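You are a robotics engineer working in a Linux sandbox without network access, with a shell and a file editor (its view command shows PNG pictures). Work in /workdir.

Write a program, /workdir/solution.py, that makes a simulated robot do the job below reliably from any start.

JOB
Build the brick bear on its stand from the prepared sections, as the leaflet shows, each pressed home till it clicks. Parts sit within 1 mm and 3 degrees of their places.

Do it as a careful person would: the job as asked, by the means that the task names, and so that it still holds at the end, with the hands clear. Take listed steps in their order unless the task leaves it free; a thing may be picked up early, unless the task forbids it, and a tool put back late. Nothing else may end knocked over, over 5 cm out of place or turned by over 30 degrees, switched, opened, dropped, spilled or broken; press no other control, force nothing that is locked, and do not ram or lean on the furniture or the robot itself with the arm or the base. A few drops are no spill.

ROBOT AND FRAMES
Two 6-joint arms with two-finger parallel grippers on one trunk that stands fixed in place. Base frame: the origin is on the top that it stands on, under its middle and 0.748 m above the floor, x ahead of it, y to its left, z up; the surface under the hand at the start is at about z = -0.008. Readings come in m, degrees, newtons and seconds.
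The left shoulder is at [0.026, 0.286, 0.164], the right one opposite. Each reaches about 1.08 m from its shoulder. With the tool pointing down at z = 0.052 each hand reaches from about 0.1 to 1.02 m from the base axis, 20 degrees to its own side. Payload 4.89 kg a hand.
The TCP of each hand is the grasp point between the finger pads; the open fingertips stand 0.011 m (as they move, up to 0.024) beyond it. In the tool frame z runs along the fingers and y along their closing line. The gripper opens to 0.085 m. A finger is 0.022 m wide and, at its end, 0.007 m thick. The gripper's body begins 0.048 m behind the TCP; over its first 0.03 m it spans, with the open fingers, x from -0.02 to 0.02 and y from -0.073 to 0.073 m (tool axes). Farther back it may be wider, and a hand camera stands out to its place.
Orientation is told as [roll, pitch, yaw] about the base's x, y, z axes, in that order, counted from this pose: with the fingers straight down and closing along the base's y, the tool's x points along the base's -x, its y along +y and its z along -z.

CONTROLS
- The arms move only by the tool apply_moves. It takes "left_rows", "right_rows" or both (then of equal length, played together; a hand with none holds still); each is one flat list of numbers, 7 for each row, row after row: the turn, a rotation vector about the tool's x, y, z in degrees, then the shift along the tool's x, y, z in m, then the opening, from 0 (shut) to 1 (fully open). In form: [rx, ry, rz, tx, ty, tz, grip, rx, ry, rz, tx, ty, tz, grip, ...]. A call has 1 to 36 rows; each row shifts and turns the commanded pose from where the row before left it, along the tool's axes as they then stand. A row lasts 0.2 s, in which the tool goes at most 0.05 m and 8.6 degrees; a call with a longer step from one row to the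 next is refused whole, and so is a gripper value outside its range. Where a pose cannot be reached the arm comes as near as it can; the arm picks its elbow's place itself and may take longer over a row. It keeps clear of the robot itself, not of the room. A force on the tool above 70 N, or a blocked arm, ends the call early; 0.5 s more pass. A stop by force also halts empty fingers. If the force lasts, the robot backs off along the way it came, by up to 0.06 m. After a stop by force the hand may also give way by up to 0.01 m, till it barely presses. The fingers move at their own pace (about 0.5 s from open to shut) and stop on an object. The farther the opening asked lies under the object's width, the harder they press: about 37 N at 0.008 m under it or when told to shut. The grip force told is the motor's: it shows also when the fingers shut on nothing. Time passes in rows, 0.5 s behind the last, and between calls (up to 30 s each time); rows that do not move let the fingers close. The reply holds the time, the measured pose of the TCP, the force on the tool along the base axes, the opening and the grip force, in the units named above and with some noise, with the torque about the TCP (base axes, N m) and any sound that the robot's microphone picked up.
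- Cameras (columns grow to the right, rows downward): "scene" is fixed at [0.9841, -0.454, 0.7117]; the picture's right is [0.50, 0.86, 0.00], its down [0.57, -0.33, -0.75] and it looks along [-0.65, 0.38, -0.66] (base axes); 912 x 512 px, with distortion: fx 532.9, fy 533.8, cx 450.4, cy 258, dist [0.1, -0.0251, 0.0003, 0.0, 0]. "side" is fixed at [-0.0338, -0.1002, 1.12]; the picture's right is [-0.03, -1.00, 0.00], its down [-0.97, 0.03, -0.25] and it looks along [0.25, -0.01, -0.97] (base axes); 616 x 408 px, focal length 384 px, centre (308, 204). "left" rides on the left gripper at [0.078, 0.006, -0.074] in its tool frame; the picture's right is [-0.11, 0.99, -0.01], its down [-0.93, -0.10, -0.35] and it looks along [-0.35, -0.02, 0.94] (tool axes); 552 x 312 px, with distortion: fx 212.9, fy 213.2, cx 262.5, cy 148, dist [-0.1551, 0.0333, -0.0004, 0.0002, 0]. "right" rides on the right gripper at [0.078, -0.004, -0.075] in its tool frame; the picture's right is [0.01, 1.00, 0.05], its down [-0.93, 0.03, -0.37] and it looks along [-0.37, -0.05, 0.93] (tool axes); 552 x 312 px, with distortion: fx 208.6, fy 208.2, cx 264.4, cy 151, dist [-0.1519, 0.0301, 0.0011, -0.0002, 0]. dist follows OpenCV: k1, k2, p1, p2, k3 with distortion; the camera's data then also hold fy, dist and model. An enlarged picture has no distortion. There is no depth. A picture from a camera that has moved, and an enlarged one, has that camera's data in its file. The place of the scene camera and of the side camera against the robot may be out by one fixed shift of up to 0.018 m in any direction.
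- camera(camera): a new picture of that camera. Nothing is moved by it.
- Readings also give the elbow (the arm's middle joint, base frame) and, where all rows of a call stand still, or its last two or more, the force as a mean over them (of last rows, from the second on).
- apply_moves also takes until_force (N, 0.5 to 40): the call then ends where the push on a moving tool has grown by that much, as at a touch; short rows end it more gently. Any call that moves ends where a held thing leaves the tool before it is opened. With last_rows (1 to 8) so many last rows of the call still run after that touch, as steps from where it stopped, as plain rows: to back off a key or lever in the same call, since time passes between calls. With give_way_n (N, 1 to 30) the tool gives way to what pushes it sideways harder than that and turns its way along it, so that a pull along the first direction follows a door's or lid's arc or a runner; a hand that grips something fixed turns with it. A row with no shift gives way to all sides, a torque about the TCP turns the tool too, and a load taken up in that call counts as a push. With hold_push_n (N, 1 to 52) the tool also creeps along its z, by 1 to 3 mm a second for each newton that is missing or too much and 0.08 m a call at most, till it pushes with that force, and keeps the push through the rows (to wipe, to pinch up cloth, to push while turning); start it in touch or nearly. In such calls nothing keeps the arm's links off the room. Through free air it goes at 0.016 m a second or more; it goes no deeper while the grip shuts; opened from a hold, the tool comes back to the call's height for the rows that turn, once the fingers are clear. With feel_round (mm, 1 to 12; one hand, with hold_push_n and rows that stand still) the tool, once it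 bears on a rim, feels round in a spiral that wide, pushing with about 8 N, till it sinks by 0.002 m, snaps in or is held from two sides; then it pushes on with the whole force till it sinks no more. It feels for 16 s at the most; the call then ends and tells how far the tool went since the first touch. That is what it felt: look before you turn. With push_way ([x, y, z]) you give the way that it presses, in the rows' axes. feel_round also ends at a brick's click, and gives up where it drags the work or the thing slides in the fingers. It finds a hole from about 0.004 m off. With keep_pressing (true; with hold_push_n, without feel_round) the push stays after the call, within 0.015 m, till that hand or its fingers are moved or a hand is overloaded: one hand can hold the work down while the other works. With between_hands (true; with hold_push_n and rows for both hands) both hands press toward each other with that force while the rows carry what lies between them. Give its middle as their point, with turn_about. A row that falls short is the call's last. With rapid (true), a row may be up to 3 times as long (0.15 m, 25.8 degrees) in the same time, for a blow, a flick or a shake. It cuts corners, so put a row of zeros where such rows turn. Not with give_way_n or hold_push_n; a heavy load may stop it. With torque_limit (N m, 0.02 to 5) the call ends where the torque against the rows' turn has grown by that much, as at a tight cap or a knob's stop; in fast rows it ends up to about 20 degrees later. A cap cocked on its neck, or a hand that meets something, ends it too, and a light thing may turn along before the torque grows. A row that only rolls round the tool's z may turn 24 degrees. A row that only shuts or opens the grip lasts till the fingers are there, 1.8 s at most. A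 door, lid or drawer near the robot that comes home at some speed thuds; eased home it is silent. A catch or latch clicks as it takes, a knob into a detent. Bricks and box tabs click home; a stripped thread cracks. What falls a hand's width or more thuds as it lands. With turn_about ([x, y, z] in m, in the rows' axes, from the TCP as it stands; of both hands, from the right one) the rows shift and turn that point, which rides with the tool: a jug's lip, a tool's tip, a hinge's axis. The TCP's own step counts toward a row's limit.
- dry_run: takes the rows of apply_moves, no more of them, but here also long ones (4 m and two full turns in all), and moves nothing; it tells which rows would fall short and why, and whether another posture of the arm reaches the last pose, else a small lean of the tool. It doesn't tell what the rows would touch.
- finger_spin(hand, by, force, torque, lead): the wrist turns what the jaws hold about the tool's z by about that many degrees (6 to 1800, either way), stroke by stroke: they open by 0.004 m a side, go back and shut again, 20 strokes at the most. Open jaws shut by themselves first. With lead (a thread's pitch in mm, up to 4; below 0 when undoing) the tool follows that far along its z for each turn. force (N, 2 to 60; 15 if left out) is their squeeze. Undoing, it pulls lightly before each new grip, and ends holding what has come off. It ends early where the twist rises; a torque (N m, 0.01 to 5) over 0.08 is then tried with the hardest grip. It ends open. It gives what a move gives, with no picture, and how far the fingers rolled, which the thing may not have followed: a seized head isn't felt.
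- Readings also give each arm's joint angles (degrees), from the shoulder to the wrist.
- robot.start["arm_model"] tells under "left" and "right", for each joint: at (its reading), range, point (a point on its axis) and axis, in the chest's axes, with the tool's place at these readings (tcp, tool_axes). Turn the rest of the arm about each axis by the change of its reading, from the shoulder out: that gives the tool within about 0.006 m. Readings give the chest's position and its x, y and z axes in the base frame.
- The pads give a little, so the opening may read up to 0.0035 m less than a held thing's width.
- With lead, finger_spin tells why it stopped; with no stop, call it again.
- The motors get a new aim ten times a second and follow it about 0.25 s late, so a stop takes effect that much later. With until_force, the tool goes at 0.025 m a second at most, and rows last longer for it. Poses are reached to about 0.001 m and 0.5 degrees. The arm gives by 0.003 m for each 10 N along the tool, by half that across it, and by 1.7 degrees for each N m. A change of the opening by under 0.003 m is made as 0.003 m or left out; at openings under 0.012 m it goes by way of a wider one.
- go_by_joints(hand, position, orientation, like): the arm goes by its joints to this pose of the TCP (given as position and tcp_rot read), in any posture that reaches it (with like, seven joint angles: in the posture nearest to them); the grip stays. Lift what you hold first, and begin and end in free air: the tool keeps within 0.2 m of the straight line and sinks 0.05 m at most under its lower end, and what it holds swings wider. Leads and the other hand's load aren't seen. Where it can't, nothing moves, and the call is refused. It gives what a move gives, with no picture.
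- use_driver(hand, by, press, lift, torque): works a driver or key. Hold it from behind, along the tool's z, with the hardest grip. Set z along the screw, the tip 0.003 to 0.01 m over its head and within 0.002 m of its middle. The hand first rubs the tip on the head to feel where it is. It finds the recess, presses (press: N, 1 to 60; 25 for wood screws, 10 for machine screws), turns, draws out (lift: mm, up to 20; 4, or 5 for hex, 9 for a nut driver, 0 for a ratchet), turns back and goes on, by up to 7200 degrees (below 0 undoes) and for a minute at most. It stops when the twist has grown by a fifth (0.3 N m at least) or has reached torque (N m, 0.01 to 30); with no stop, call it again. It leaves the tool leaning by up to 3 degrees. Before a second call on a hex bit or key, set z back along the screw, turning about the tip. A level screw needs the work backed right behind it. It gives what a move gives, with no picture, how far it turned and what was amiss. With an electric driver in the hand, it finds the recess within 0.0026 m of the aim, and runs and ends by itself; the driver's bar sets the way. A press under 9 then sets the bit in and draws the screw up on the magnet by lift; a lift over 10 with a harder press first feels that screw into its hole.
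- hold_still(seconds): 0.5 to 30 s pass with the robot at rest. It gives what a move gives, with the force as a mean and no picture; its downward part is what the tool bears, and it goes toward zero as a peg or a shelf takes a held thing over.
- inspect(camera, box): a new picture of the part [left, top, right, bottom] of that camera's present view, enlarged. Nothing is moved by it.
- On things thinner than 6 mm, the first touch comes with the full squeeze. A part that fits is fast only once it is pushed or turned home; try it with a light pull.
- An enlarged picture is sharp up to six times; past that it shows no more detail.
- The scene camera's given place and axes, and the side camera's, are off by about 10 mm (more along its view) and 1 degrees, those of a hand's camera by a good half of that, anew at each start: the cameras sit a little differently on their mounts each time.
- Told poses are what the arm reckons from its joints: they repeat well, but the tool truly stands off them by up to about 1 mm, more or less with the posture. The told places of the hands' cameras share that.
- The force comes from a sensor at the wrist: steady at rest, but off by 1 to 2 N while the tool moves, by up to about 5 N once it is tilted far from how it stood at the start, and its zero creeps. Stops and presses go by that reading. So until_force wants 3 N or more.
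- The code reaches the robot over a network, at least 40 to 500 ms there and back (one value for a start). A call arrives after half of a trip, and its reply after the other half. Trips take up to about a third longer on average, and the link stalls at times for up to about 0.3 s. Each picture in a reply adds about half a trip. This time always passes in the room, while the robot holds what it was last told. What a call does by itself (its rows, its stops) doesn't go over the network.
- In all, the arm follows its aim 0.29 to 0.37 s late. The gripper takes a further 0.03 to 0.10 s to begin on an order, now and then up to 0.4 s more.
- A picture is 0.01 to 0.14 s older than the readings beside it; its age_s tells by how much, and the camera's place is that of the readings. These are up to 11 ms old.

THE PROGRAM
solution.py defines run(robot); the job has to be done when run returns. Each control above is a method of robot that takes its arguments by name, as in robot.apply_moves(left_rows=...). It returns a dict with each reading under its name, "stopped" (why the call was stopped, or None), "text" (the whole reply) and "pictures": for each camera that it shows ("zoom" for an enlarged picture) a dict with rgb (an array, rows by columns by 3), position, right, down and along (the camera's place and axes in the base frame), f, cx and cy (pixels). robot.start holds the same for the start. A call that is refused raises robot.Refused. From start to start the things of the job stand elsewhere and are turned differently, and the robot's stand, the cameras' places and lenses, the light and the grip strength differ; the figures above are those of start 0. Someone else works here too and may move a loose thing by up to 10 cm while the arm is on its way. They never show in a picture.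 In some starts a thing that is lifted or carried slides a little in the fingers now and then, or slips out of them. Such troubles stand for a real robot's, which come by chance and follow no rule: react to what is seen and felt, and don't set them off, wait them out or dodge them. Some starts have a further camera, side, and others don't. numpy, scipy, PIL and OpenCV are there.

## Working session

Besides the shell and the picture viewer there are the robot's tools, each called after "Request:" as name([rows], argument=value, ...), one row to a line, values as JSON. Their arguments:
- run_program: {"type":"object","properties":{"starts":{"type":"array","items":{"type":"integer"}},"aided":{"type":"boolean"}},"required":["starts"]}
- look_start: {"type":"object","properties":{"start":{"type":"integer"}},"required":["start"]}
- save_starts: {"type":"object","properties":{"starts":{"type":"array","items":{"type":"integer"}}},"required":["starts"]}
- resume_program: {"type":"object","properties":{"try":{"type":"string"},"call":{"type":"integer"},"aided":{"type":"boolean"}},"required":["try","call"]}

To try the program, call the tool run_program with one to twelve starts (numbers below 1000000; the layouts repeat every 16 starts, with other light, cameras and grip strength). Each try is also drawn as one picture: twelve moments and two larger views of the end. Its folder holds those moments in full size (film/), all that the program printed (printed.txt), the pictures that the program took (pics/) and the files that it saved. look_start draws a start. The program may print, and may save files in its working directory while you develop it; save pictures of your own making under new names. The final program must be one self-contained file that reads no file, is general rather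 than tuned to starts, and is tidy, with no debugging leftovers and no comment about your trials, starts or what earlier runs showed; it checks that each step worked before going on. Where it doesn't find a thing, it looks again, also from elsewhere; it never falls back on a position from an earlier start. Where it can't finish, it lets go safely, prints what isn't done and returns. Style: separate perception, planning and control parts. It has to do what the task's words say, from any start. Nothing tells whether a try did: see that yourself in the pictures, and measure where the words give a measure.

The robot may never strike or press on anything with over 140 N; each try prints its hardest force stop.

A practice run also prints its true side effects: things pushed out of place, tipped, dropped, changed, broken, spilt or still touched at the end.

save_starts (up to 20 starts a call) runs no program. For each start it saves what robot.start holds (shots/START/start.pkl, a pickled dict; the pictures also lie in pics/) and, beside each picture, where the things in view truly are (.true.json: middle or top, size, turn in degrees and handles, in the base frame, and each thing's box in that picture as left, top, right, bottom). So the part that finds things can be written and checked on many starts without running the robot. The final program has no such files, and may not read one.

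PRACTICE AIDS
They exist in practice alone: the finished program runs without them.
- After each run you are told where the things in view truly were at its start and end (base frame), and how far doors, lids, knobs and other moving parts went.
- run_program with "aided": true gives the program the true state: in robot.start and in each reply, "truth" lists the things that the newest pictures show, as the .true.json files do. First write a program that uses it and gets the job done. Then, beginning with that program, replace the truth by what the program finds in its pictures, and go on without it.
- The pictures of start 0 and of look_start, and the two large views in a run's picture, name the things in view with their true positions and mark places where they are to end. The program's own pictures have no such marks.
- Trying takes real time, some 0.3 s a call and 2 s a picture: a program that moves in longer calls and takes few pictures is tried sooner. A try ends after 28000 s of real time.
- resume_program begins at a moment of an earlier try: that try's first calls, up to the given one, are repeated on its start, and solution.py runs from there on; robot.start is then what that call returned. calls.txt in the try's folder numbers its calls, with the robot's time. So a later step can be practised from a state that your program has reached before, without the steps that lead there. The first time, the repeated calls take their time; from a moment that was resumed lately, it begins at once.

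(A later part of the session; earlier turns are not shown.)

```bash
cd /workdir && cat src/h_look.py src/i_build.py
```

```text
# ======================================================================================
# Control: moving about and looking
# ======================================================================================

# Where the left hand looks over the table from, as x, y and the side its camera is on; the right mirrors them.
STATIONS = [(0.42, 0.15, 180), (0.22, -0.1, 0)]
MORE_STATIONS = [(0.42, -0.12, 180), (0.3, -0.05, 90), (0.33, 0.1, -90), (0.42, 0.2, 30), (0.48, 0.4, 180)]
# The views that gauge a hand's camera: the wrist's roll, the height, and how far the hand stands to one side.
GAUGE_VIEWS = [(0, 0.22, 0.11), (0, 0.2, -0.11), (-120, 0.11, 0), (0, 0.08, 0), (120, 0.11, 0)]
SURVEY_HEIGHT, PARK_HEIGHT = 0.34, 0.55


class Crew:
    """The two hands, of which one works at a time, and what they have seen."""

    def __init__(self, robot):
        self.scene, self.microphone, self.done = Scene(), Microphone(), 0
        self.hands = [Hand(robot, side, self.scene, self.microphone) for side in ("left", "right")]
        self.fixed = [FixedCamera(robot, name) for name in ("side", "scene") if name in robot.start["pictures"]]

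    def go(self, hand, pose):
        route = hand.plan.route(pose)
        if not route:
            raise Setback(f"the {hand.side} arm has no free way")
        hand.follow(route)

    def rise(self, hand):
        """Goes straight up until the hand has room to open wide."""
        height = next((height for height in np.arange(0, 0.2, 0.02)
                       if hand.plan.clear([raised(hand.aim, height - 0.01)], 10 * MM, FULL_OPENING)
                       and hand.plan.clear([raised(hand.aim, height - 0.01)], 10 * MM)), HOVER)
        hand.move(raised(hand.aim, height), 0.015, rest=0)
        if not hand.load:
            hand.opening = FULL_OPENING

    def park(self, hand):
        if not hand.parked:
            linkage = hand.linkage
            position = linkage.around_base(0.3, 135 * linkage.outward, PARK_HEIGHT)
            pose = linkage.pose(position, np.clip(linkage.roll(hand.aim), -150, 150))
            if hand.trail and not hand.plan.route(pose) and hand.plan.clear(hand.trail, 2 * MM):
                hand.follow(linkage.way(hand.aim, hand.trail[-1]) + hand.trail[::-1])
            self.go(hand, pose)
            hand.parked = True

    def use(self, hand):
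        for other in self.hands:
            if other is not hand:
                self.park(other)
        if hand and hand.level is not None:
            self.scene.relevel(hand.level)

    def busy_first(self):
        return sorted(self.hands, key=lambda hand: hand.parked)

    def at_stations(self, stations):
        for hand in self.busy_first():
            self.use(hand)
            side = hand.linkage.outward
            for x, y, facing in stations:
                if route := hand.plan.route(tool_down((x, side * y, SURVEY_HEIGHT), side * facing)):
                    hand.follow(route)
                    yield hand

    def around(self, point):
        hand = self.busy_first()[0]
        roll = hand.linkage.roll(hand.aim)
        for change in (0, 120, 240):
            if route := hand.plan.viewpoint(point, 0.28, roll + change + np.array([0, 30, -30])):
                hand.follow(route)
                yield hand

    def everywhere(self):
        yield from self.at_stations(STATIONS)
        yield from self.at_stations(MORE_STATIONS)
        self.use(None)
        yield from self.fixed

    def scan(self, camera, doubted=(), fallen=None):
        """Has a closer look at everything in a camera's view that the scene does not explain."""
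        scene, view, tried = self.scene, camera.look(), []
        if not scene.leaflet and view.pose[0, 2] > 0.2 and (ends := find_leaflet_foot(view, scene.level)) is not None:
            scene.note_leaflet(view, ends)
        shapes = [bear_after(self.done), *dict.fromkeys(step.shape for step in STEPS[self.done:])]
        for _ in range(24):
            spots = [spot for spot in strange_spots(view, scene.level, scene.solids(8 * MM, doubted))
                     if all(np.linalg.norm(spot - other) > 0.02 for other in tried)]
            if not spots:
                break
            tried.append(spots[0])
            close = camera.look(spots[:1], 0.09)
            if body := identify(close, spots[0], shapes) or fallen and identify(close, spots[0], [fallen], True):
                scene.note(body)

    def search(self, cameras, found, **options):
        for camera in cameras:
            self.scan(camera, **options)
            if found():
                return True
        return False

    def survey(self):
        def complete():
            wanted = [step.shape for step in STEPS]
            return scene.bear and scene.leaflet and all(len(scene.loose(s)) >= wanted.count(s) for s in wanted)

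        scene = self.scene
        for hand in self.hands:
            if not hand.parked:
                hand.move(at_height(hand.aim, max(hand.aim[2, 3], SURVEY_HEIGHT + 0.02)))
        if not complete() and not self.search(self.everywhere(), complete) and not scene.bear:
            raise Setback("the stand was not found")

    def find_bear(self, cameras):
        old = self.scene.bear
        if not self.search(cameras, lambda: self.scene.bear is not old, doubted=[old]):
            raise Setback("the stand was not found again")

    def find_part(self, shape, near):
        cameras = itertools.chain(self.around(near), self.everywhere())
        if not self.search(cameras, lambda: self.scene.loose(shape), fallen=shape):
            raise Setback(f"no loose {shape.name} was found")

    def examine(self, hand, thing):
        """Looks closely at a thing that is meant to be in the hand's view, and fits it there."""
        view = hand.look(thing.corners, 18 * MM if hand.mount.gauged else 30 * MM)
        view.screens += self.scene.solids(without=[thing])
        spot = view.onto_level(view.project(thing.middle), thing.corners[:, 2].min())
        return identify(view, spot, [thing.shape], not thing.upright) or confirm(view, spot, thing.shape, thing.pose)

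    def touch_table(self, hand):
        for spot in self.scene.free_spots()[:40:2]:
            over = hand.linkage.pose(spot + (0, 0, tip_reach(0) + 0.02), 0)
            if hand.linkage.stretch(spot) < 0.2 and hand.plan.clear([over], 0.025, 0) and hand.plan.route(over):
                hand.opening = 0
                self.go(hand, raised(over, 0.04))
                if not hand.feel_to(over, 5 * MM, 6) and hand.feel_to(raised(over, -0.04), 1.2 * MM, 4):
                    hand.level = hand.pose[2, 3] - tip_reach(0)
                hand.move(raised(over, 0.05), 0.02)
                hand.opening = FULL_OPENING
                if hand.level is not None:
                    return
        raise Setback(f"the {hand.side} hand did not find the table")

    def gauge(self, hand):
        """Finds the table's level by touch, and the camera's mount from several views of one thing."""
        scene = self.scene
        self.use(hand)
        if hand.level is None:
            self.touch_table(hand)
        scene.relevel(hand.level)
        scene.regauge()
        things = sorted([scene.bear, *scene.parts],
                        key=lambda thing: hand.linkage.stretch(thing.middle) - 6 * thing.shape.high[0])
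        for thing in things[:4]:
            sightings = []
            for roll, height, aside in GAUGE_VIEWS:
                rolls = roll + np.array([0, 30, -30])
                if route := hand.plan.viewpoint(thing.middle, scene.level + height, rolls, aside):
                    hand.follow(route)
                    if body := self.examine(hand, thing):
                        sightings.append(body)
                        thing = scene.note(body)
            if len(sightings) > 3 and (body := gauge_mount(hand.mount, sightings, scene.level)):
                scene.regauge()
                scene.note(body)
                return
        raise Setback(f"the {hand.side} camera could not be gauged")


# ======================================================================================
# Control: building
# ======================================================================================

ATTEMPTS = 8


class Builder:
    def __init__(self, robot):
        self.robot, self.crew = robot, Crew(robot)
        self.scene = self.crew.scene

    def seating_hands(self):
        """The hands that have the stand well within their range, the one at work first."""
        stretch = {hand: hand.linkage.stretch(self.scene.bear.middle) for hand in self.crew.busy_first()}
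        return [hand for hand in stretch if stretch[hand] <= max(min(stretch.values()), 0.18)]

    def seaters(self, step):
        """Brings in each hand that can seat a section, with its grasps; one at full stretch only if no other can."""
        handy, found = self.seating_hands(), False
        for hand in dict.fromkeys(handy + self.crew.hands):
            if hand in handy or not found:
                self.crew.use(hand)
                if grasps := hand.plan.seat_grasps(step):
                    found = True
                    yield hand, grasps

    def look_at_face(self, hand, head):
        """Tells the front of the upright head from its back, by a look at whichever of them can be seen."""
        for askew, back, side in itertools.product((0, 25, -25), (0.04, 0.0), (90, -90)):
            pose = tool_down(head.middle + (0, 0, 0.11), yaw_of(head.pose) + side + askew) @ frame((back, 0, 0))
            if hand.plan.sees(pose, head) and (route := hand.plan.route(pose)):
                hand.follow(route)
                body = self.locate(hand, head)
                facing = head_by_its_eyes(body.views[0], body.pose)
                head.pose = body.pose if facing is None else facing
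                if facing is not None:
                    return True
        return False

    def locate(self, hand, part):
        """Measures a part that should be in the hand's view, and looks round for it if it is gone."""
        crew, shape = self.crew, part.shape
        if body := crew.examine(hand, part):
            return body
        self.scene.parts.remove(part)
        count = len(self.scene.loose(shape))
        crew.search(crew.around(part.middle), lambda: len(self.scene.loose(shape)) > count, fallen=shape)
        raise Setback(f"the {shape.name} is not where it was")

    def pick_up(self, hand, grasps, part, planned):
        """Takes a part by the one of the grasps that comes nearest to the planned pose of the tool."""
        crew, shape = self.crew, part.shape
        crew.go(hand, raised(planned, HOVER))
        pose = self.locate(hand, part).pose
        part.pose = turned(pose, 180) if shape is HEAD and part.upright and gap(pose, part.pose)[1] > 90 else pose
        grasp, tool = min(((grasp, pose @ grasp.tool) for grasp in grasps for pose in part.like_poses()),
                          key=lambda option: np.dot(gap(option[1], planned), (1, MM)))
        distance, angle = gap(tool, planned)
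        opening = hand.plan.opening_for(tool, grasp.width)
        if distance > 0.015 or angle > 12 or not opening:
            raise Setback(f"the {shape.name} lies otherwise than was planned for")
        hand.opening = opening
        hand.move(raised(tool, HOVER - 0.015))
        if hand.feel_to(tool, 5 * MM, 8):
            crew.rise(hand)
            crew.search(crew.around(part.middle), lambda: True)
            raise Setback(f"the fingers met something on their way to the {shape.name}")
        hand.send([tool] * 2)
        miss = inverse(hand.pose) @ tool
        hand.set_opening(0)
        if abs(hand.width - grasp.width) > 3 * MM:
            hand.set_opening(opening)
            raise Setback(f"the fingers did not close well on the {shape.name}")
        self.scene.parts.remove(part)
        centred = frame(miss[:3, 3] * (1, 0, 1), turn("y", to_rotvec(miss[:3, :3])[1]))
        hand.load = Thing(shape, centred @ inverse(grasp.tool))
        hand.move(raised(tool, HOVER), 0.015, rest=0)

    def put_down(self, hand):
        """Stands the load on a free spot. It tries another where it touches early, as it may on an unseen thing."""
        avoid = [hand.aim[:3, 3]]
        for last_try in (False, False, True):
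            hand.check_load()
            tool = hand.plan.put_down(avoid)
            if tool is None:
                break
            self.crew.go(hand, raised(tool, HOVER))
            if not hand.feel_to(raised(tool, 12 * MM), 5 * MM, 6):
                hand.feel_to(raised(tool, -4 * MM), 1 * MM, 4)
            elif not last_try:
                hand.move(raised(tool, HOVER), 0.015)
                avoid.append(tool[:3, 3])
                continue
            if hand.width < 3 * MM:
                raise Setback(f"the {hand.load.shape.name} slipped out of the fingers")
            self.scene.parts.append(settled(Thing(hand.load.shape, hand.pose @ hand.load.pose), self.scene.level))
            hand.release()
            return self.crew.rise(hand)
        raise Setback(f"no free spot was found for the {hand.load.shape.name}")

    def ferry(self, parts):
        """Takes one of the parts with either hand and stands it on a roomy spot that both can reach."""
        pairs = sorted(itertools.product(self.crew.hands, parts),
                       key=lambda pair: pair[0].linkage.stretch(pair[1].middle) + 0.1 * pair[0].parked)
        for hand, part in pairs:
            self.crew.use(hand)
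            grasps = moving_grasps(part)
            if choice := hand.plan.pick([part], grasps):
                self.pick_up(hand, grasps, *choice)
                self.put_down(hand)
                return True
        return False

    def will_be_awkward(self, part):
        """Whether no seating hand will get at a part once the bear has grown up to its step."""
        index = max(index for index, step in enumerate(STEPS) if step.shape is part.shape)
        plans = [Planner(hand, self.scene.before_step(index)) for hand in self.seating_hands()]
        return not any(plan.pick([part], plan.seat_grasps(STEPS[index])) for plan in plans)

    def bring_awkward_parts(self, judged):
        """Moves the parts that would later be hard to get at, while the bear is not yet in the way."""
        self.crew.use(None)
        awkward = [part for part in self.scene.parts if part not in judged and self.will_be_awkward(part)]
        judged.update(part for part in self.scene.parts if part not in awkward)
        for part in awkward:
            self.ferry([part])

    def fetch(self, step):
        """The hand that holds the step's section, ready to seat it."""
        crew, scene = self.crew, self.scene
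        for _ in range(4):
            if not scene.loose(step.shape):
                crew.find_part(step.shape, crew.busy_first()[0].aim[:3, 3])
            parts = scene.loose(step.shape)
            hand = None
            for hand, grasps in self.seaters(step):
                ready = [part for part in parts
                         if part.upright and (part.shape is not HEAD or self.look_at_face(hand, part))]
                if choice := hand.plan.pick(ready, grasps):
                    self.pick_up(hand, grasps, *choice)
                    return hand
            neighbours = [other for other in scene.parts if other not in parts
                          and any(np.linalg.norm(other.middle - part.middle) < 0.1 for part in parts)]
            if not hand or not (self.ferry(parts) or self.ferry(neighbours)):
                break
        raise Setback(f"no hand can take the {step.shape.name} to its seat")

    def sight_seat(self, hand, step):
        """Carries the load to above the bear and measures both; gives the pose where the load belongs."""
        top = Assembly([(shape, place) for shape, place in self.scene.bear.shape.members
                        if place[2, 3] + shape.high[2] > step.place[2, 3] - 0.015])
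        for needed in (0.62, 0.55, 0.48):
            bear = self.scene.bear
            self.crew.go(hand, hand.plan.seat_poses(step, hand.load.pose)[0])
            if not hand.check_load():
                raise Setback(f"the {step.shape.name} slid in the fingers")
            view = hand.look(transform(bear.pose, top.corners))
            spread = [2 * MM, 2 * MM, 0.5 * MM, 0.1, 0.1, 2]
            body = fit_edges([Body(top, bear.pose, spread, [view], pivot=step.place[:3, 3])], 4 * MM)
            if body.support > needed:
                bear.pose = frame((*body.pose[:2, 3], self.scene.level), turn("z", yaw_of(body.pose)))
                return body.pose @ step.place
            self.crew.find_bear(self.crew.around(bear.middle))
        raise Setback("the seat could not be made out")

    def insert(self, hand, step, goal):
        """Lowers the load onto its seat and tells whether it found the studs."""
        shape, to_tool = step.shape, inverse(hand.load.pose)
        above = raised(goal, self.scene.bear.shape.high[2] - step.place[2, 3] + 0.02)
        outward = frame((MM * (shape is ARM), 0, 0))
        entry = 3.5 * MM + EAR.high[2] * (shape is HAT)
        hand.move(above @ outward @ outward @ to_tool, 0.02)
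        if hand.feel_to(raised(goal, entry + 4 * MM) @ outward @ outward @ to_tool, 4 * MM, 5):
            raise Setback(f"the {shape.name} met something above its seat")
        if not hand.check_load():
            raise Setback(f"the {shape.name} slid in the fingers")
        touch = Touch(hand, goal @ to_tool)
        touch.hover(raised(goal, entry) @ outward @ to_tool)
        touch.bear()
        sideways, forward, both = goal[:3, :1].T, goal[:3, 1:2].T, goal[:3, :2].T
        if touch.find_gap(sideways) and touch.find_studs(17 if shape in (HIP, CHEST, SCARF, HEAD) else 9,
                                                         forward if shape is HAT else both,
                                                         forward if shape in (ARM, HAT) else both):
            return True
        touch.back_off(entry)
        hand.move(at_height(hand.aim, (above @ to_tool)[2, 3]), 5 * MM)
        return False

    def tamp(self, hand, step):
        """Presses a section home from above with shut fingers, and tells whether it then lies as low as it should."""
        tool = hand.plan.tamp_pose(step, yaw_of(hand.aim))
        hand.move(at_height(hand.aim, max(tool[2, 3] + 5 * MM, hand.aim[2, 3])), 0.012, rest=0)
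        hand.move(at_height(tool, hand.aim[2, 3]), rest=1)
        hand.set_opening(0)
        if hand.width > 3 * MM:
            hand.release()
            self.crew.rise(hand)
            return False
        touch, home = Touch(hand, tool), False
        firm, most = (15, 26) if step.shape in (ARM, EAR) else (24, 40)
        with suppress(Setback):
            touch.hover(raised(tool, 4 * MM))
            touch.bear()
            touch.press(lambda: firm if touch.clicked and not self.crew.microphone.pops else most)
            home = -2.5 * MM < touch.offset[2] < (1.2 * MM if touch.clicked else 0.7 * MM)
        self.crew.rise(hand)
        return home

    def view_section(self, hand, step):
        """The fit of a section near its place on the bear and how far it is off that place, or None."""
        bear, roll = self.scene.bear, hand.linkage.roll(hand.aim)
        part = Thing(step.shape, bear.pose @ step.place)
        under = Assembly([(shape, place) for shape, place in bear.shape.members if place is not step.place
                          and -0.015 < place[2, 3] + shape.high[2] - step.place[2, 3] < 0.03])
        others = [(shape.boxes, bear.pose @ place) for shape, place in bear.shape.members if place is not step.place]
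        for change in (0, 90, -90):
            rolls = roll + change + np.array([0, 180, 30, -30])
            if route := hand.plan.viewpoint(part.middle, bear.corners[:, 2].max() + 0.04, rolls):
                hand.follow(route)
                view = hand.look(part.corners, 20 * MM)
                fingers = view.screens
                view.screens = fingers + others + [(grown(step.shape.boxes, MM), part.pose)]
                seat = fit_edges([Body(under, bear.pose, [MM, MM, 0.3 * MM, 0.1, 0.1, 0.5], [view])], 2 * MM)
                view.screens = fingers + others
                body = fit_edges([Body(step.shape, part.pose, [2 * MM] * 3 + [1, 1, 3], [view])], 3 * MM)
                if body.support > 0.55:
                    return body, gap(seat.pose @ step.place, body.pose)
        return None

    def press_home(self, hand, step):
        """Lets go of a section that sits on its studs, presses it home and makes sure that it is."""
        scene, done = self.scene, self.crew.done
        hand.release()
        scene.bear.shape = bear_after(done + 1)
        if self.tamp(hand, step):
            return
        seen = self.view_section(hand, step)
        if seen and self.crew.microphone.clicks > 0 and seen[1][0] < 1.5 * MM and seen[1][1] < 3:
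            return
        scene.bear.shape = bear_after(done)
        if seen:
            scene.parts.append(Thing(step.shape, seen[0].pose))
        raise Setback(f"the {step.name} did not go home")

    def press_again(self, step):
        """Presses once more on a section that its neighbour may have loosened, with the fingers clear of that one."""
        hand = self.crew.busy_first()[0]
        for facing in yaw_of(self.scene.bear.pose) + np.array([90, -90, 0, 180]):
            tool = hand.plan.tamp_pose(step, facing)
            if route := hand.plan.route(raised(tool, 0.02), [tool]):
                hand.follow(route)
                if self.tamp(hand, step):
                    return
        raise Setback(f"the {step.name} may have come loose")

    def build(self, step):
        self.scene.bear.shape = bear_after(self.crew.done)
        hand = self.fetch(step)
        try:
            if not any(self.insert(hand, step, self.sight_seat(hand, step)) for _ in range(2)):
                raise Setback(f"the {step.name} did not find its studs")
        except Setback:
            if self.crew.microphone.clicks <= 0:
                raise
        self.press_home(hand, step)
        self.crew.done += 1
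        self.crew.microphone.clicks = 0

    def let_go(self):
        """Gets the hands clear of the work, and stands what they hold on the table."""
        for hand in self.crew.hands:
            if hand.parked:
                continue
            if hand.load and hand.width < 3 * MM:
                shape, hand.load = hand.load.shape, None
                count = len(self.scene.loose(shape))
                self.crew.rise(hand)
                self.crew.search(self.crew.around(hand.aim[:3, 3]), lambda: len(self.scene.loose(shape)) > count,
                                 fallen=shape)
            self.crew.rise(hand)
            if hand.load:
                self.put_down(hand)

    def persist(self, action, *arguments):
        """Does an action, and begins it anew with empty hands after a setback."""
        for attempt in range(ATTEMPTS):
            try:
                if attempt:
                    self.let_go()
                return action(*arguments)
            except (Setback, self.robot.Refused) as setback:
                print(f"Setback: {setback}.")
        raise Setback("there were too many setbacks in a row")

    def work(self):
        crew = self.crew
        self.persist(crew.survey)
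        for hand in crew.busy_first():
            self.persist(crew.gauge, hand)
        with suppress(Setback):
            self.persist(self.bring_awkward_parts, set())
        for step in STEPS:
            pops = crew.microphone.pops
            self.persist(self.build, step)
            print(f"The {step.name} is home.")
            if step.shape is HAT and crew.microphone.pops > pops:
                for ear in (step for step in STEPS if step.shape is EAR):
                    self.press_again(ear)

    def withdraw(self):
        self.let_go()
        self.crew.use(None)


def run(robot):
    builder = Builder(robot)
    for stage in (builder.work, lambda: builder.persist(builder.withdraw)):
        try:
            stage()
        except Setback as setback:
            print(f"Giving up: {setback}.")
    missing = [step.name for step in STEPS[builder.crew.done:]]
    print(f"Not done: {', '.join(missing)}." if missing else "The bear is built.")
```

```bash
cd /workdir && cat src/c_fit.py; cat dev/t_fall.py; cat dev/trace.py dev/drops.py
```

```text
# ======================================================================================
# Perception: pictures, and the fit of a shape's edges to them
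# ======================================================================================

def told_pose(picture):
    axes = np.array([picture["right"], picture["down"], picture["along"]]).T
    return frame(picture["position"], Rotation.from_matrix(axes).as_matrix())


class Lens:
    """Maps points in a camera's axes to pixels and back."""

    def __init__(self, picture):
        self.focal = np.array([picture["f"], picture.get("fy", picture["f"])])
        self.centre = np.array([picture["cx"], picture["cy"]]) - 0.5
        self.k1, self.k2 = picture.get("dist", (0, 0))[:2]
        self.size = np.array(picture["rgb"].shape[1::-1])

    def project(self, points):
        flat = points[..., :2] / np.maximum(points[..., 2:], 1e-3)
        r2 = np.minimum((flat ** 2).sum(axis=-1, keepdims=True), 4.0)
        return self.centre + self.focal * flat * (1 + self.k1 * r2 + self.k2 * r2 ** 2)

    def rays(self, pixels):
        flat = bent = (np.asarray(pixels, float) - self.centre) / self.focal
        for _ in range(12 if self.k1 else 0):
            r2 = np.minimum((flat ** 2).sum(axis=-1, keepdims=True), 4.0)
            flat = bent / (1 + self.k1 * r2 + self.k2 * r2 ** 2)
        return np.concatenate([flat, np.ones_like(flat[..., :1])], axis=-1)

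    def shows(self, pixels, margin=0.0):
        return ((pixels > margin) & (pixels < self.size - 1 - margin)).all(axis=-1)


class Mount:
    """How a camera truly sits against the place that is told for it."""

    def __init__(self):
        self.error, self.gauged = np.eye(4), False


class View:
    """A picture with its camera, and the solids (boxes, pose) that are known to stand in its way."""

    def __init__(self, picture, mount, screens=(), tool=None):
        self.lens, self.told, self.mount = Lens(picture), told_pose(picture), mount
        self.screens, self.tool = list(screens), tool
        self.rgb = np.asarray(picture["rgb"], np.float32) / 255
        red, green, blue = np.moveaxis(self.rgb ** 0.8, -1, 0)
        chroma = cv2.GaussianBlur(np.dstack([red - green, (red + green) / 2 - blue]), (0, 0), 0.8)
        self.contrast = np.dstack([cv2.GaussianBlur((red + green + blue) / 3, (0, 0), 0.7), 1.3 * chroma])

    @property
    def pose(self):
        return self.told @ self.mount.error

    def project(self, points):
        return self.lens.project(transform(inverse(self.pose), points))

    def onto_level(self, pixels, height):
        rays = self.lens.rays(pixels) @ self.pose[:3, :3].T
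        return self.pose[:3, 3] + rays * (height - self.pose[2, 3]) / np.minimum(rays[..., 2:], -1e-3)

    def hides(self, points, others=()):
        return hidden(points, self.pose[:3, 3], [*self.screens, *others])


def sample(image, pixels):
    grid = pixels.reshape(len(pixels), -1, 2).astype(np.float32)
    values = cv2.remap(image, grid, None, cv2.INTER_LINEAR, borderMode=cv2.BORDER_REPLICATE)
    return values.reshape(pixels.shape[:-1] + image.shape[2:])


class Body:
    """A shape or an assembly, with a guess of its pose and how far off that may be.

    The spread holds three lengths and three angles, along and about the given axes.
    """

    def __init__(self, shape, pose, spread, views, axes=np.eye(3), pivot=None):
        self.shape, self.members = shape, shape.members
        self.guess, self.pose, self.views, self.axes = pose, pose, views, axes
        self.spread = np.concatenate([spread[:3], np.radians(spread[3:])])
        self.pivot = np.zeros(3) if pivot is None else pivot
        self.support, self.evidence, self.likeness = 0.0, 0.0, 0.0

    def visible_edges(self, view):
        """Points on the edges that the view shows, with their directions, in the body's axes."""
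        solids = [(shape.boxes, self.pose @ place) for shape, place in self.members]
        points, tangents = [], []
        for shape, place in self.members:
            sight = unit(transform(inverse(self.pose @ place), view.pose[:3, 3]) - shape.points)
            facing = np.einsum("nsk,nk->ns", shape.sides, sight)
            nearer, farther = facing.max(axis=1), facing.min(axis=1)
            outline = shape.convex & (nearer > 0.04) & (farther < 0)
            keep = outline | ((farther > 0.08) & (shape.sharp | ~shape.convex))
            keep[keep] = ~view.hides(transform(self.pose @ place, shape.probes[keep]), solids)
            points.append(transform(place, shape.points[keep]))
            tangents.append(shape.tangents[keep] @ place[:3, :3].T)
        return np.vstack(points), np.vstack(tangents)

    def drift(self):
        shift = transform(self.pose, self.pivot) - transform(self.guess, self.pivot)
        spin = np.radians(to_rotvec(self.pose[:3, :3] @ self.guess[:3, :3].T))
        return np.concatenate([shift @ self.axes, spin @ self.axes])

    def nudge(self, change):
        pivot = transform(self.pose, self.pivot)
        spin = from_rotvec(np.degrees(self.axes @ change[3:]))
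        self.pose = frame(pivot + self.axes @ change[:3], spin) @ frame(-pivot) @ self.pose


class EdgeMatches:
    """Where a picture has its strongest step within reach of each of a body's edge points."""

    def __init__(self, body, view, edges, reach):
        self.body, self.view = body, view
        points, tangents = edges
        to_camera = inverse(view.pose) @ body.pose
        pixels = view.lens.project(transform(to_camera, points))
        along = view.lens.project(transform(to_camera, points + MM * tangents)) - pixels
        self.scale = view.lens.focal[0] / max(transform(to_camera, body.pivot)[2], 0.05)
        self.reach = max(reach * self.scale, 2.0)
        keep = view.lens.shows(pixels, 3.0) & (np.linalg.norm(along, axis=1) > 0.25 * MM * self.scale)
        self.points, pixels, along = points[keep], pixels[keep], along[keep]
        self.normals = unit(along) @ np.array([[0, 1], [-1, 0]])
        self.found, self.weights = pixels, np.zeros(len(pixels))
        if len(pixels):
            self._search(pixels, along)

    def _search(self, pixels, along):
        pace = max(self.reach / 16, 0.5)
        count, half = int(self.reach / pace) + 1, 2
        offsets = pace * np.arange(-count - half, count + half + 1)
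        spots = (pixels[:, None, None] + offsets[:, None, None] * self.normals[:, None, None]
                 + np.linspace(-1, 1, 7)[:, None] * along[:, None, None])
        profile = sample(self.view.contrast, spots).mean(axis=2)
        rise = profile[:, 4:] + profile[:, 3:-1] - profile[:, 1:-3] - profile[:, :-4]
        strength, offsets = np.linalg.norm(rise, axis=2) / 2, offsets[half + 1:-half - 1]
        before, middle, after = strength[:, :-2], strength[:, 1:-1], strength[:, 2:]
        peaks = middle * ((middle >= before) & (middle > after))
        best = np.arange(len(pixels)), np.argmax(peaks * np.exp(-0.8 * (offsets / self.reach) ** 2), axis=1)
        bend = np.minimum(before[best] + after[best] - 2 * middle[best], -1e-6)
        between = np.clip((before[best] - after[best]) / (2 * bend), -0.5, 0.5)
        self.found = pixels + (offsets[best[1]] + pace * between)[:, None] * self.normals
        self.weights = peaks[best] ** 2 / (peaks[best] ** 2 + 0.025 ** 2)

    def misses(self):
        pixels = self.view.project(transform(self.body.pose, self.points))
        return ((self.found - pixels) * self.normals).sum(axis=1)

    def equations(self, tightness):
        """Weighted rows that tie the misses to a change of the body's pose and of the camera's mount."""
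        body, camera = self.body, self.view.pose
        world = transform(body.pose, self.points)
        seen = transform(inverse(camera), world)
        pull = self.normals * self.view.lens.focal / seen[:, 2:]
        pull = np.column_stack([pull, -(pull * seen[:, :2]).sum(axis=1) / seen[:, 2]])
        push = pull @ camera[:3, :3].T
        lever = np.cross(world - transform(body.pose, body.pivot), push)
        misses = self.misses()
        limit = max(tightness * self.reach, 0.6)
        weights = np.sqrt(self.weights) / (1 + (misses / limit) ** 2) / max(0.5 * MM * self.scale, 1.0)
        return (np.hstack([push @ body.axes, lever @ body.axes]) * weights[:, None],
                -np.hstack([pull, np.cross(seen, pull)]) * weights[:, None], misses * weights)

    def agreement(self):
        return self.weights * np.exp(-(self.misses() / max(0.35 * MM * self.scale, 0.9)) ** 2)


def solve_step(bodies, matches, mount, tightness):
    size = 6 * len(bodies) + 6
    spread = np.concatenate([body.spread for body in bodies] + [[8 * MM] * 3, np.radians([1.0] * 3)])
    error = mount.error if mount else np.eye(4)
    drift = np.concatenate([body.drift() for body in bodies] + [error[:3, 3], np.radians(to_rotvec(error[:3, :3]))])
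    normal, right = np.diag(spread ** -2), -drift / spread ** 2
    for match in matches:
        of_body, of_mount, misses = match.equations(tightness)
        rows, at = np.zeros((len(misses), size)), 6 * bodies.index(match.body)
        rows[:, at:at + 6] = of_body
        rows[:, -6:] = of_mount * (match.view.mount is mount)
        normal += rows.T @ rows
        right += rows.T @ misses
    change = np.linalg.solve(normal, right).reshape(-1, 6)
    for body, own in zip(bodies, change):
        body.nudge(own)
    if mount:
        mount.error = error @ frame(change[-1, :3], from_rotvec(np.degrees(change[-1, 3:])))


def fit_edges(bodies, reach, mount=None):
    """Moves the bodies, and the mount if one is given, until their edges lie on those of their views."""
    reaches = [reach, reach]
    while reaches[-1] > 0.5 * MM:
        reaches.append(max(0.6 * reaches[-1], 0.5 * MM))
    pairs = [(body, view) for body in bodies for view in body.views]
    for stage, reach in enumerate(reaches + reaches[-1:]):
        if stage in (0, 2):
            edges = [body.visible_edges(view) for body, view in pairs]
        matches = [EdgeMatches(body, view, seen, reach) for (body, view), seen in zip(pairs, edges)]
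        for tightness in (1.0, 0.6, 0.4):
            solve_step(bodies, matches, mount, tightness)
    for body in bodies:
        agreement = np.concatenate([match.agreement() for match in matches if match.body is body])
        body.support = agreement.sum() / max(len(agreement), 20)
    return bodies[0]


def gauge_mount(mount, sightings, level):
    """Finds a camera's mount from sightings of one upright thing at several rolls of the wrist."""
    rows = np.vstack([np.hstack([np.eye(3, 2), -body.views[0].pose[:3, :3]]) for body in sightings])
    answer = np.linalg.lstsq(rows, np.concatenate([body.pose[:3, 3] - (0, 0, level) for body in sightings]))[0]
    before, mount.error = mount.error, mount.error @ frame(answer[2:])
    pose = frame((*answer[:2], level), turn("z", yaw_of(sightings[-1].pose)))
    body = Body(sightings[0].shape, pose, [5 * MM, 5 * MM, 0.1 * MM, 0.1, 0.1, 3],
                [body.views[0] for body in sightings])
    for reach in (5 * MM, 2 * MM):
        fit_edges([body], reach, mount)
    if body.support < 0.82 * np.mean([body.support for body in sightings]):
        mount.error = before
        return None
    mount.gauged = True
    return body


def fit_in_hand(view, shape, held):
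    """Where a shape sits in the fingers, in the tool's axes: where it sat last, unless it has clearly slid or swung."""
    def fit(xs, zs, tilts, spread):
        pads = frame((0, 0, 12 * MM))
        guesses = (view.tool @ pads @ frame((x * MM, 0, z * MM), turn("y", tilt)) @ inverse(pads) @ held
                   for x, z, tilt in itertools.product(xs, zs, tilts))
        return max((fit_edges([Body(shape, guess, spread, [view], axes=view.tool[:3, :3])], 2 * MM)
                    for guess in guesses), key=lambda body: body.support)

    firm = fit([0], [0], [0], [0.7 * MM, 0.5 * MM, 0.3 * MM, 0.1, 0.2, 1])
    slid = fit((0, -3, 3), (0, 3, 6), (0, -9, 9), [2 * MM, 0.5 * MM, 2 * MM, 0.3, 4, 0.3])
    distance, angle = gap(firm.pose, slid.pose)
    best = slid if (distance > 1.2 * MM or angle > 2.5) and slid.support > firm.support + 0.12 else firm
    if best.support < 0.45:
        swung = fit((0, -6, 6), (0, 6, 12), range(-90, 91, 10), [4 * MM, 0.5 * MM, 4 * MM, 0.3, 8, 0.3])
        best = swung if swung.support > best.support + 0.2 else best
    return inverse(view.tool) @ best.pose
exec(open('/workdir/dev/lib.py').read())
from multiprocessing import Pool
cv2.setNumThreads(1)
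def known(r): return [Thing(bear_after(r['done']),r['bear'])]
def one(a):
    s,i,r=a; v=rview(r); sh=BY[r['shape']]; t=r['truth']; c=np.array(t['centre'])
    K=known(r)
    ray=v.onto_level(v.project(c),r['level']+np.arange(0,0.18,0.004)[:,None])
    spot=ray[np.argmin(hidden(ray+(0,0,MM),v.pose[:3,3],[(k.shape.boxes,k.pose) for k in K]))]
    v.screens+=[(k.shape.boxes,k.pose) for k in K]
    t0=time.time(); b=identify_fallen(v,spot+(0,0,MM),sh,K); t0=time.time()-t0
    if not b: return s,i,r['kind'],sh.name,t.get('tilt'),None,t0
    tl=tilt_of(b.pose); dt=abs(tl-t.get('tilt',0))
    if sh in SOCKETS: dt=min(dt,abs(180-tl-t.get('tilt',0)))
    return s,i,r['kind'],sh.name,t.get('tilt'),(np.linalg.norm(transform(b.pose,sh.middle)-c)*1000,dt,b.support,b.likeness),t0,b.pose
if __name__=='__main__':
    J=[]
    for s in (2,7,10,11,12):
        J+=[(s,i,r) for i,r in enumerate(load_rec('031_start%d'%s)) if r['kind'] in('far','near')]
    out=Pool(2).map(one,J,1); pickle.dump(out,open('/tmp/fall.pkl','wb'))
    for k in('far','near'):
        o=[x for x in out if x[2]==k]; g=np.array([x[5] for x in o if x[5]])
        print(k,len(o),'found',len(g),'pct50/90',np.percentile(g,[50,90],axis=0).round(2).tolist(),'time %.1f'%np.mean([x[6] for x in o]))
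        for x in o:
            if not x[5] or x[5][0]>(8 if k=='far' else 3.5) or x[5][1]>8: print('  ',*x[:2],*x[3:5],x[5] and np.round(x[5],2))

# ---- development tracing (not part of the final program)
import builtins,pickle,time,traceback
np.set_printoptions(precision=2,suppress=True,linewidth=200)
_TR=[None]; _S=[]; _T=[0.0]; _B=[]; _REC=[]
def log(*a): builtins.print(' '.join(' '.join(str(x) for x in ('%.0f'%_T[0],)+a).split()),file=open('log.txt','a'))
def print(*a):
    log('##',*a)
    if 'is home' not in a[0] and a[0] not in _S: _S.append(a[0]); builtins.print(a[0][:90])
def pv(T): return np.concatenate([T[:3,3]*1000,to_rotvec(T[:3,:3])])
def pw(T): return np.round(T[:3,3]*1000,1).tolist(),round(float(yaw_of(T)),1),round(float(tilt_of(T)),1)
def hook(owner,name,after=None,before=None):
    f=owner[name] if isinstance(owner,dict) else getattr(owner,name)
    def g(*a,**k):
        if before: before(*a,**k)
        r=f(*a,**k)
        if after: after(r,*a,**k)
        return r
    owner.__setitem__(name,g) if isinstance(owner,dict) else setattr(owner,name,g)
G=globals()
def _send(r,h,poses,**k):
    _T[0]=h.reading['time']
    if r or h.reading.get('heard'): log('  !',h.side,r and (r[11:17]+r.split(':')[1][:26]),h.reading.get('heard'),h.force,pw(h.pose)[0] if r else '')
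hook(Hand,'send',_send)
def _view(r,v,picture,*a,**k): v.picture=picture; v.truth=_TR[0]
hook(View,'__init__',_view)
def _id(r,view,spot,shapes,any_face=False):
    log(' id',len(_REC),np.round(spot*1000).tolist(),len(shapes),any_face,r and (r.shape.name,pw(r.pose),'%.2f %.2f'%(r.support,r.likeness)))
    sc=_B[0].scene
    _REC.append(dict(kind='id',truth=view.truth,t=_T[0],level=sc.level,bear=sc.bear and sc.bear.pose,parts=[(p.shape.name,p.pose) for p in sc.parts],picture=view.picture,error=view.mount.error,gauged=view.mount.gauged,screens=view.screens,spot=spot,shapes=[s.name for s in shapes],any_face=any_face,result=r and (r.shape.name,r.pose,r.support,r.likeness),done=_B[0].crew.done))
hook(G,'identify',_id)
def _ss(r,view,level,solids,*a):
    if _B[0].crew.hands[0].mount.gauged and _B[0].crew.hands[1].mount.gauged:
        log(' spots',len(_REC),len(r)); sc=_B[0].scene
        if not _REC or not any(d['picture'] is view.picture for d in _REC[-30:]):
            _REC.append(dict(kind='scan',truth=view.truth,t=_T[0],level=level,bear=sc.bear and sc.bear.pose,parts=[(p.shape.name,p.pose) for p in sc.parts],picture=view.picture,error=view.mount.error,gauged=view.mount.gauged,screens=view.screens,solids=solids,result=r,done=_B[0].crew.done))
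hook(G,'strange_spots',_ss)
def _ih(r,view,shape,held):
    log(' inhand',len(_REC),pv(inverse(held)@r))
    _REC.append(dict(kind='hand',picture=view.picture,error=view.mount.error,gauged=True,screens=view.screens,tool=view.tool,shape=shape.name,held=held,result=r))
hook(G,'fit_in_hand',_ih)
hook(G,'gauge_mount',lambda r,m,s,l: log('GAUGE',pv(m.error),'level %.4f'%l,np.array([b.support for b in s]),r and (r.shape.name,round(r.support,2),pw(r.pose))))
hook(G,'find_leaflet_foot',lambda r,*a: log('leaflet',r is not None and np.round(r,3).tolist()))
hook(Crew,'scan',before=lambda c,cam,**k: log('SCAN',getattr(cam,'side',None) and (cam.side,pw(cam.pose))))
hook(Crew,'park',before=lambda c,h: h.parked or log('park',h.side))
hook(Builder,'__init__',lambda r,b,robot: _B.append(b))
hook(Builder,'pick_up',before=lambda b,h,g,p,t: log('PICK',h.side,p.shape.name,pw(p.pose),'roll %.0f lean %.0f'%(h.linkage.roll(t),180-tilt_of(t)),len(g)))
hook(Builder,'put_down',lambda r,b,h: log('PUT',h.side,pw(b.scene.parts[-1].pose)))
hook(Builder,'will_be_awkward',lambda r,b,p: log('part',p.shape.name,pw(p.pose),'AWKWARD'*r))
hook(Builder,'tamp',lambda r,b,h,s: log('TAMPED',r,h.microphone.clicks),before=lambda *a: log('TAMP'))
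hook(Builder,'view_section',lambda r,*a: log('SECTION',r and (r[0].support,r[1])))
hook(Builder,'insert',lambda r,*a: log('INSERTED',r))
def _snap(b,step):
    log('STEP',step.name); sc=b.scene
    pickle.dump(dict(t=_T[0],done=b.crew.done,level=sc.level,parts=[(p.shape.name,p.pose) for p in sc.parts],bear=sc.bear.pose,leaflet=sc.leaflet and (sc.leaflet.shape.boxes,sc.leaflet.pose),
        hands=[{k:getattr(h,k) for k in('aim','opening','parked','level')}|dict(error=h.mount.error) for h in b.crew.hands],arm_model=b.robot.start['arm_model']),open('snap_%02d_%d.pkl'%(b.crew.done,_T[0]),'wb'))
hook(Builder,'build',before=_snap)
def _fe(r,bodies,reach,mount=None):
    if isinstance(r.shape,Assembly) and r.pivot.any(): log(' bear',pv(inverse(r.guess)@r.pose),'%.2f'%r.support)
hook(G,'fit_edges',_fe)
import sys
def _go(r,t,aim):
    R=_B[0].scene.bear.pose[:3,:3]
    log('   ',sys._getframe(2).f_code.co_name,t.offset@R*1000,to_rotvec(t.hand.pose[:3,:3]@t.target[:3,:3].T)@R,t.force@R)
hook(Touch,'go',_go)
class _Robot:
    def __init__(s,r): s.r=r
    def __getattr__(s,k): return getattr(s.r,k)
    def inspect(s,**k):
        r=s.r.inspect(**k); _TR[0]=r.get('truth'); return r
    def camera(s,**k):
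        r=s.r.camera(**k); _TR[0]=r.get('truth'); return r
    def dry_run(s,**k):
        r=s.r.dry_run(**k)
        if 'every row is in reach' not in r['text']: log('  dry',list(k)[0][0],len(list(k.values())[0])//7,r['text'].split('(',1)[-1][:52])
        return r
_run=run
def run(robot):
    try: _run(_Robot(robot))
    except SystemExit: pass
    except Exception: log(traceback.format_exc()); builtins.print(traceback.format_exc()[-600:])
    for d in _REC: d['picture']=dict(d['picture'],rgb=cv2.imencode('.png',np.asarray(d['picture']['rgb'],np.uint8))[1])
    pickle.dump(_REC,open('rec.pkl','wb')); log('cpu',time.process_time())

# ---- development: lets parts fall on purpose, to practise the recovery
_RNG=[None]; _DROPPED=set()
_go0=Crew.go
def _dropgo(c,hand,pose):
    if _RNG[0] is None: _RNG[0]=np.random.default_rng(int(abs(hand.robot.start['left_position'][0])*1e4)+SEED)
    rng=_RNG[0]
    if hand.load and sys._getframe(1).f_code.co_name=='sight_seat' and c.done not in _DROPPED:
        _DROPPED.add(c.done)
        route=hand.plan.route(pose)
        if route and rng.random()<P_DROP:
            k=min(int(rng.integers(2,22)),len(route),30)
            route=route+route[-1:]*5
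            rows=hand.rows(route[:k+4]); v=list(rows.values())[0]
            for i in range(k,k+4): v[7*i+6]=min((hand.width+6*MM)/FULL_OPENING,1)
            hand.reading=hand.robot.apply_moves(**rows); hand.aim=hand.pose if hand.reading['stopped'] else route[k+3]
            log('DROP',hand.load.shape.name,pw(route[k])[0],hand.reading.get('heard'))
            hand.set_opening(0)
            raise Setback('dropped on purpose')
    _go0(c,hand,pose)
Crew.go=_dropgo
SEED,P_DROP=0,0.6
```

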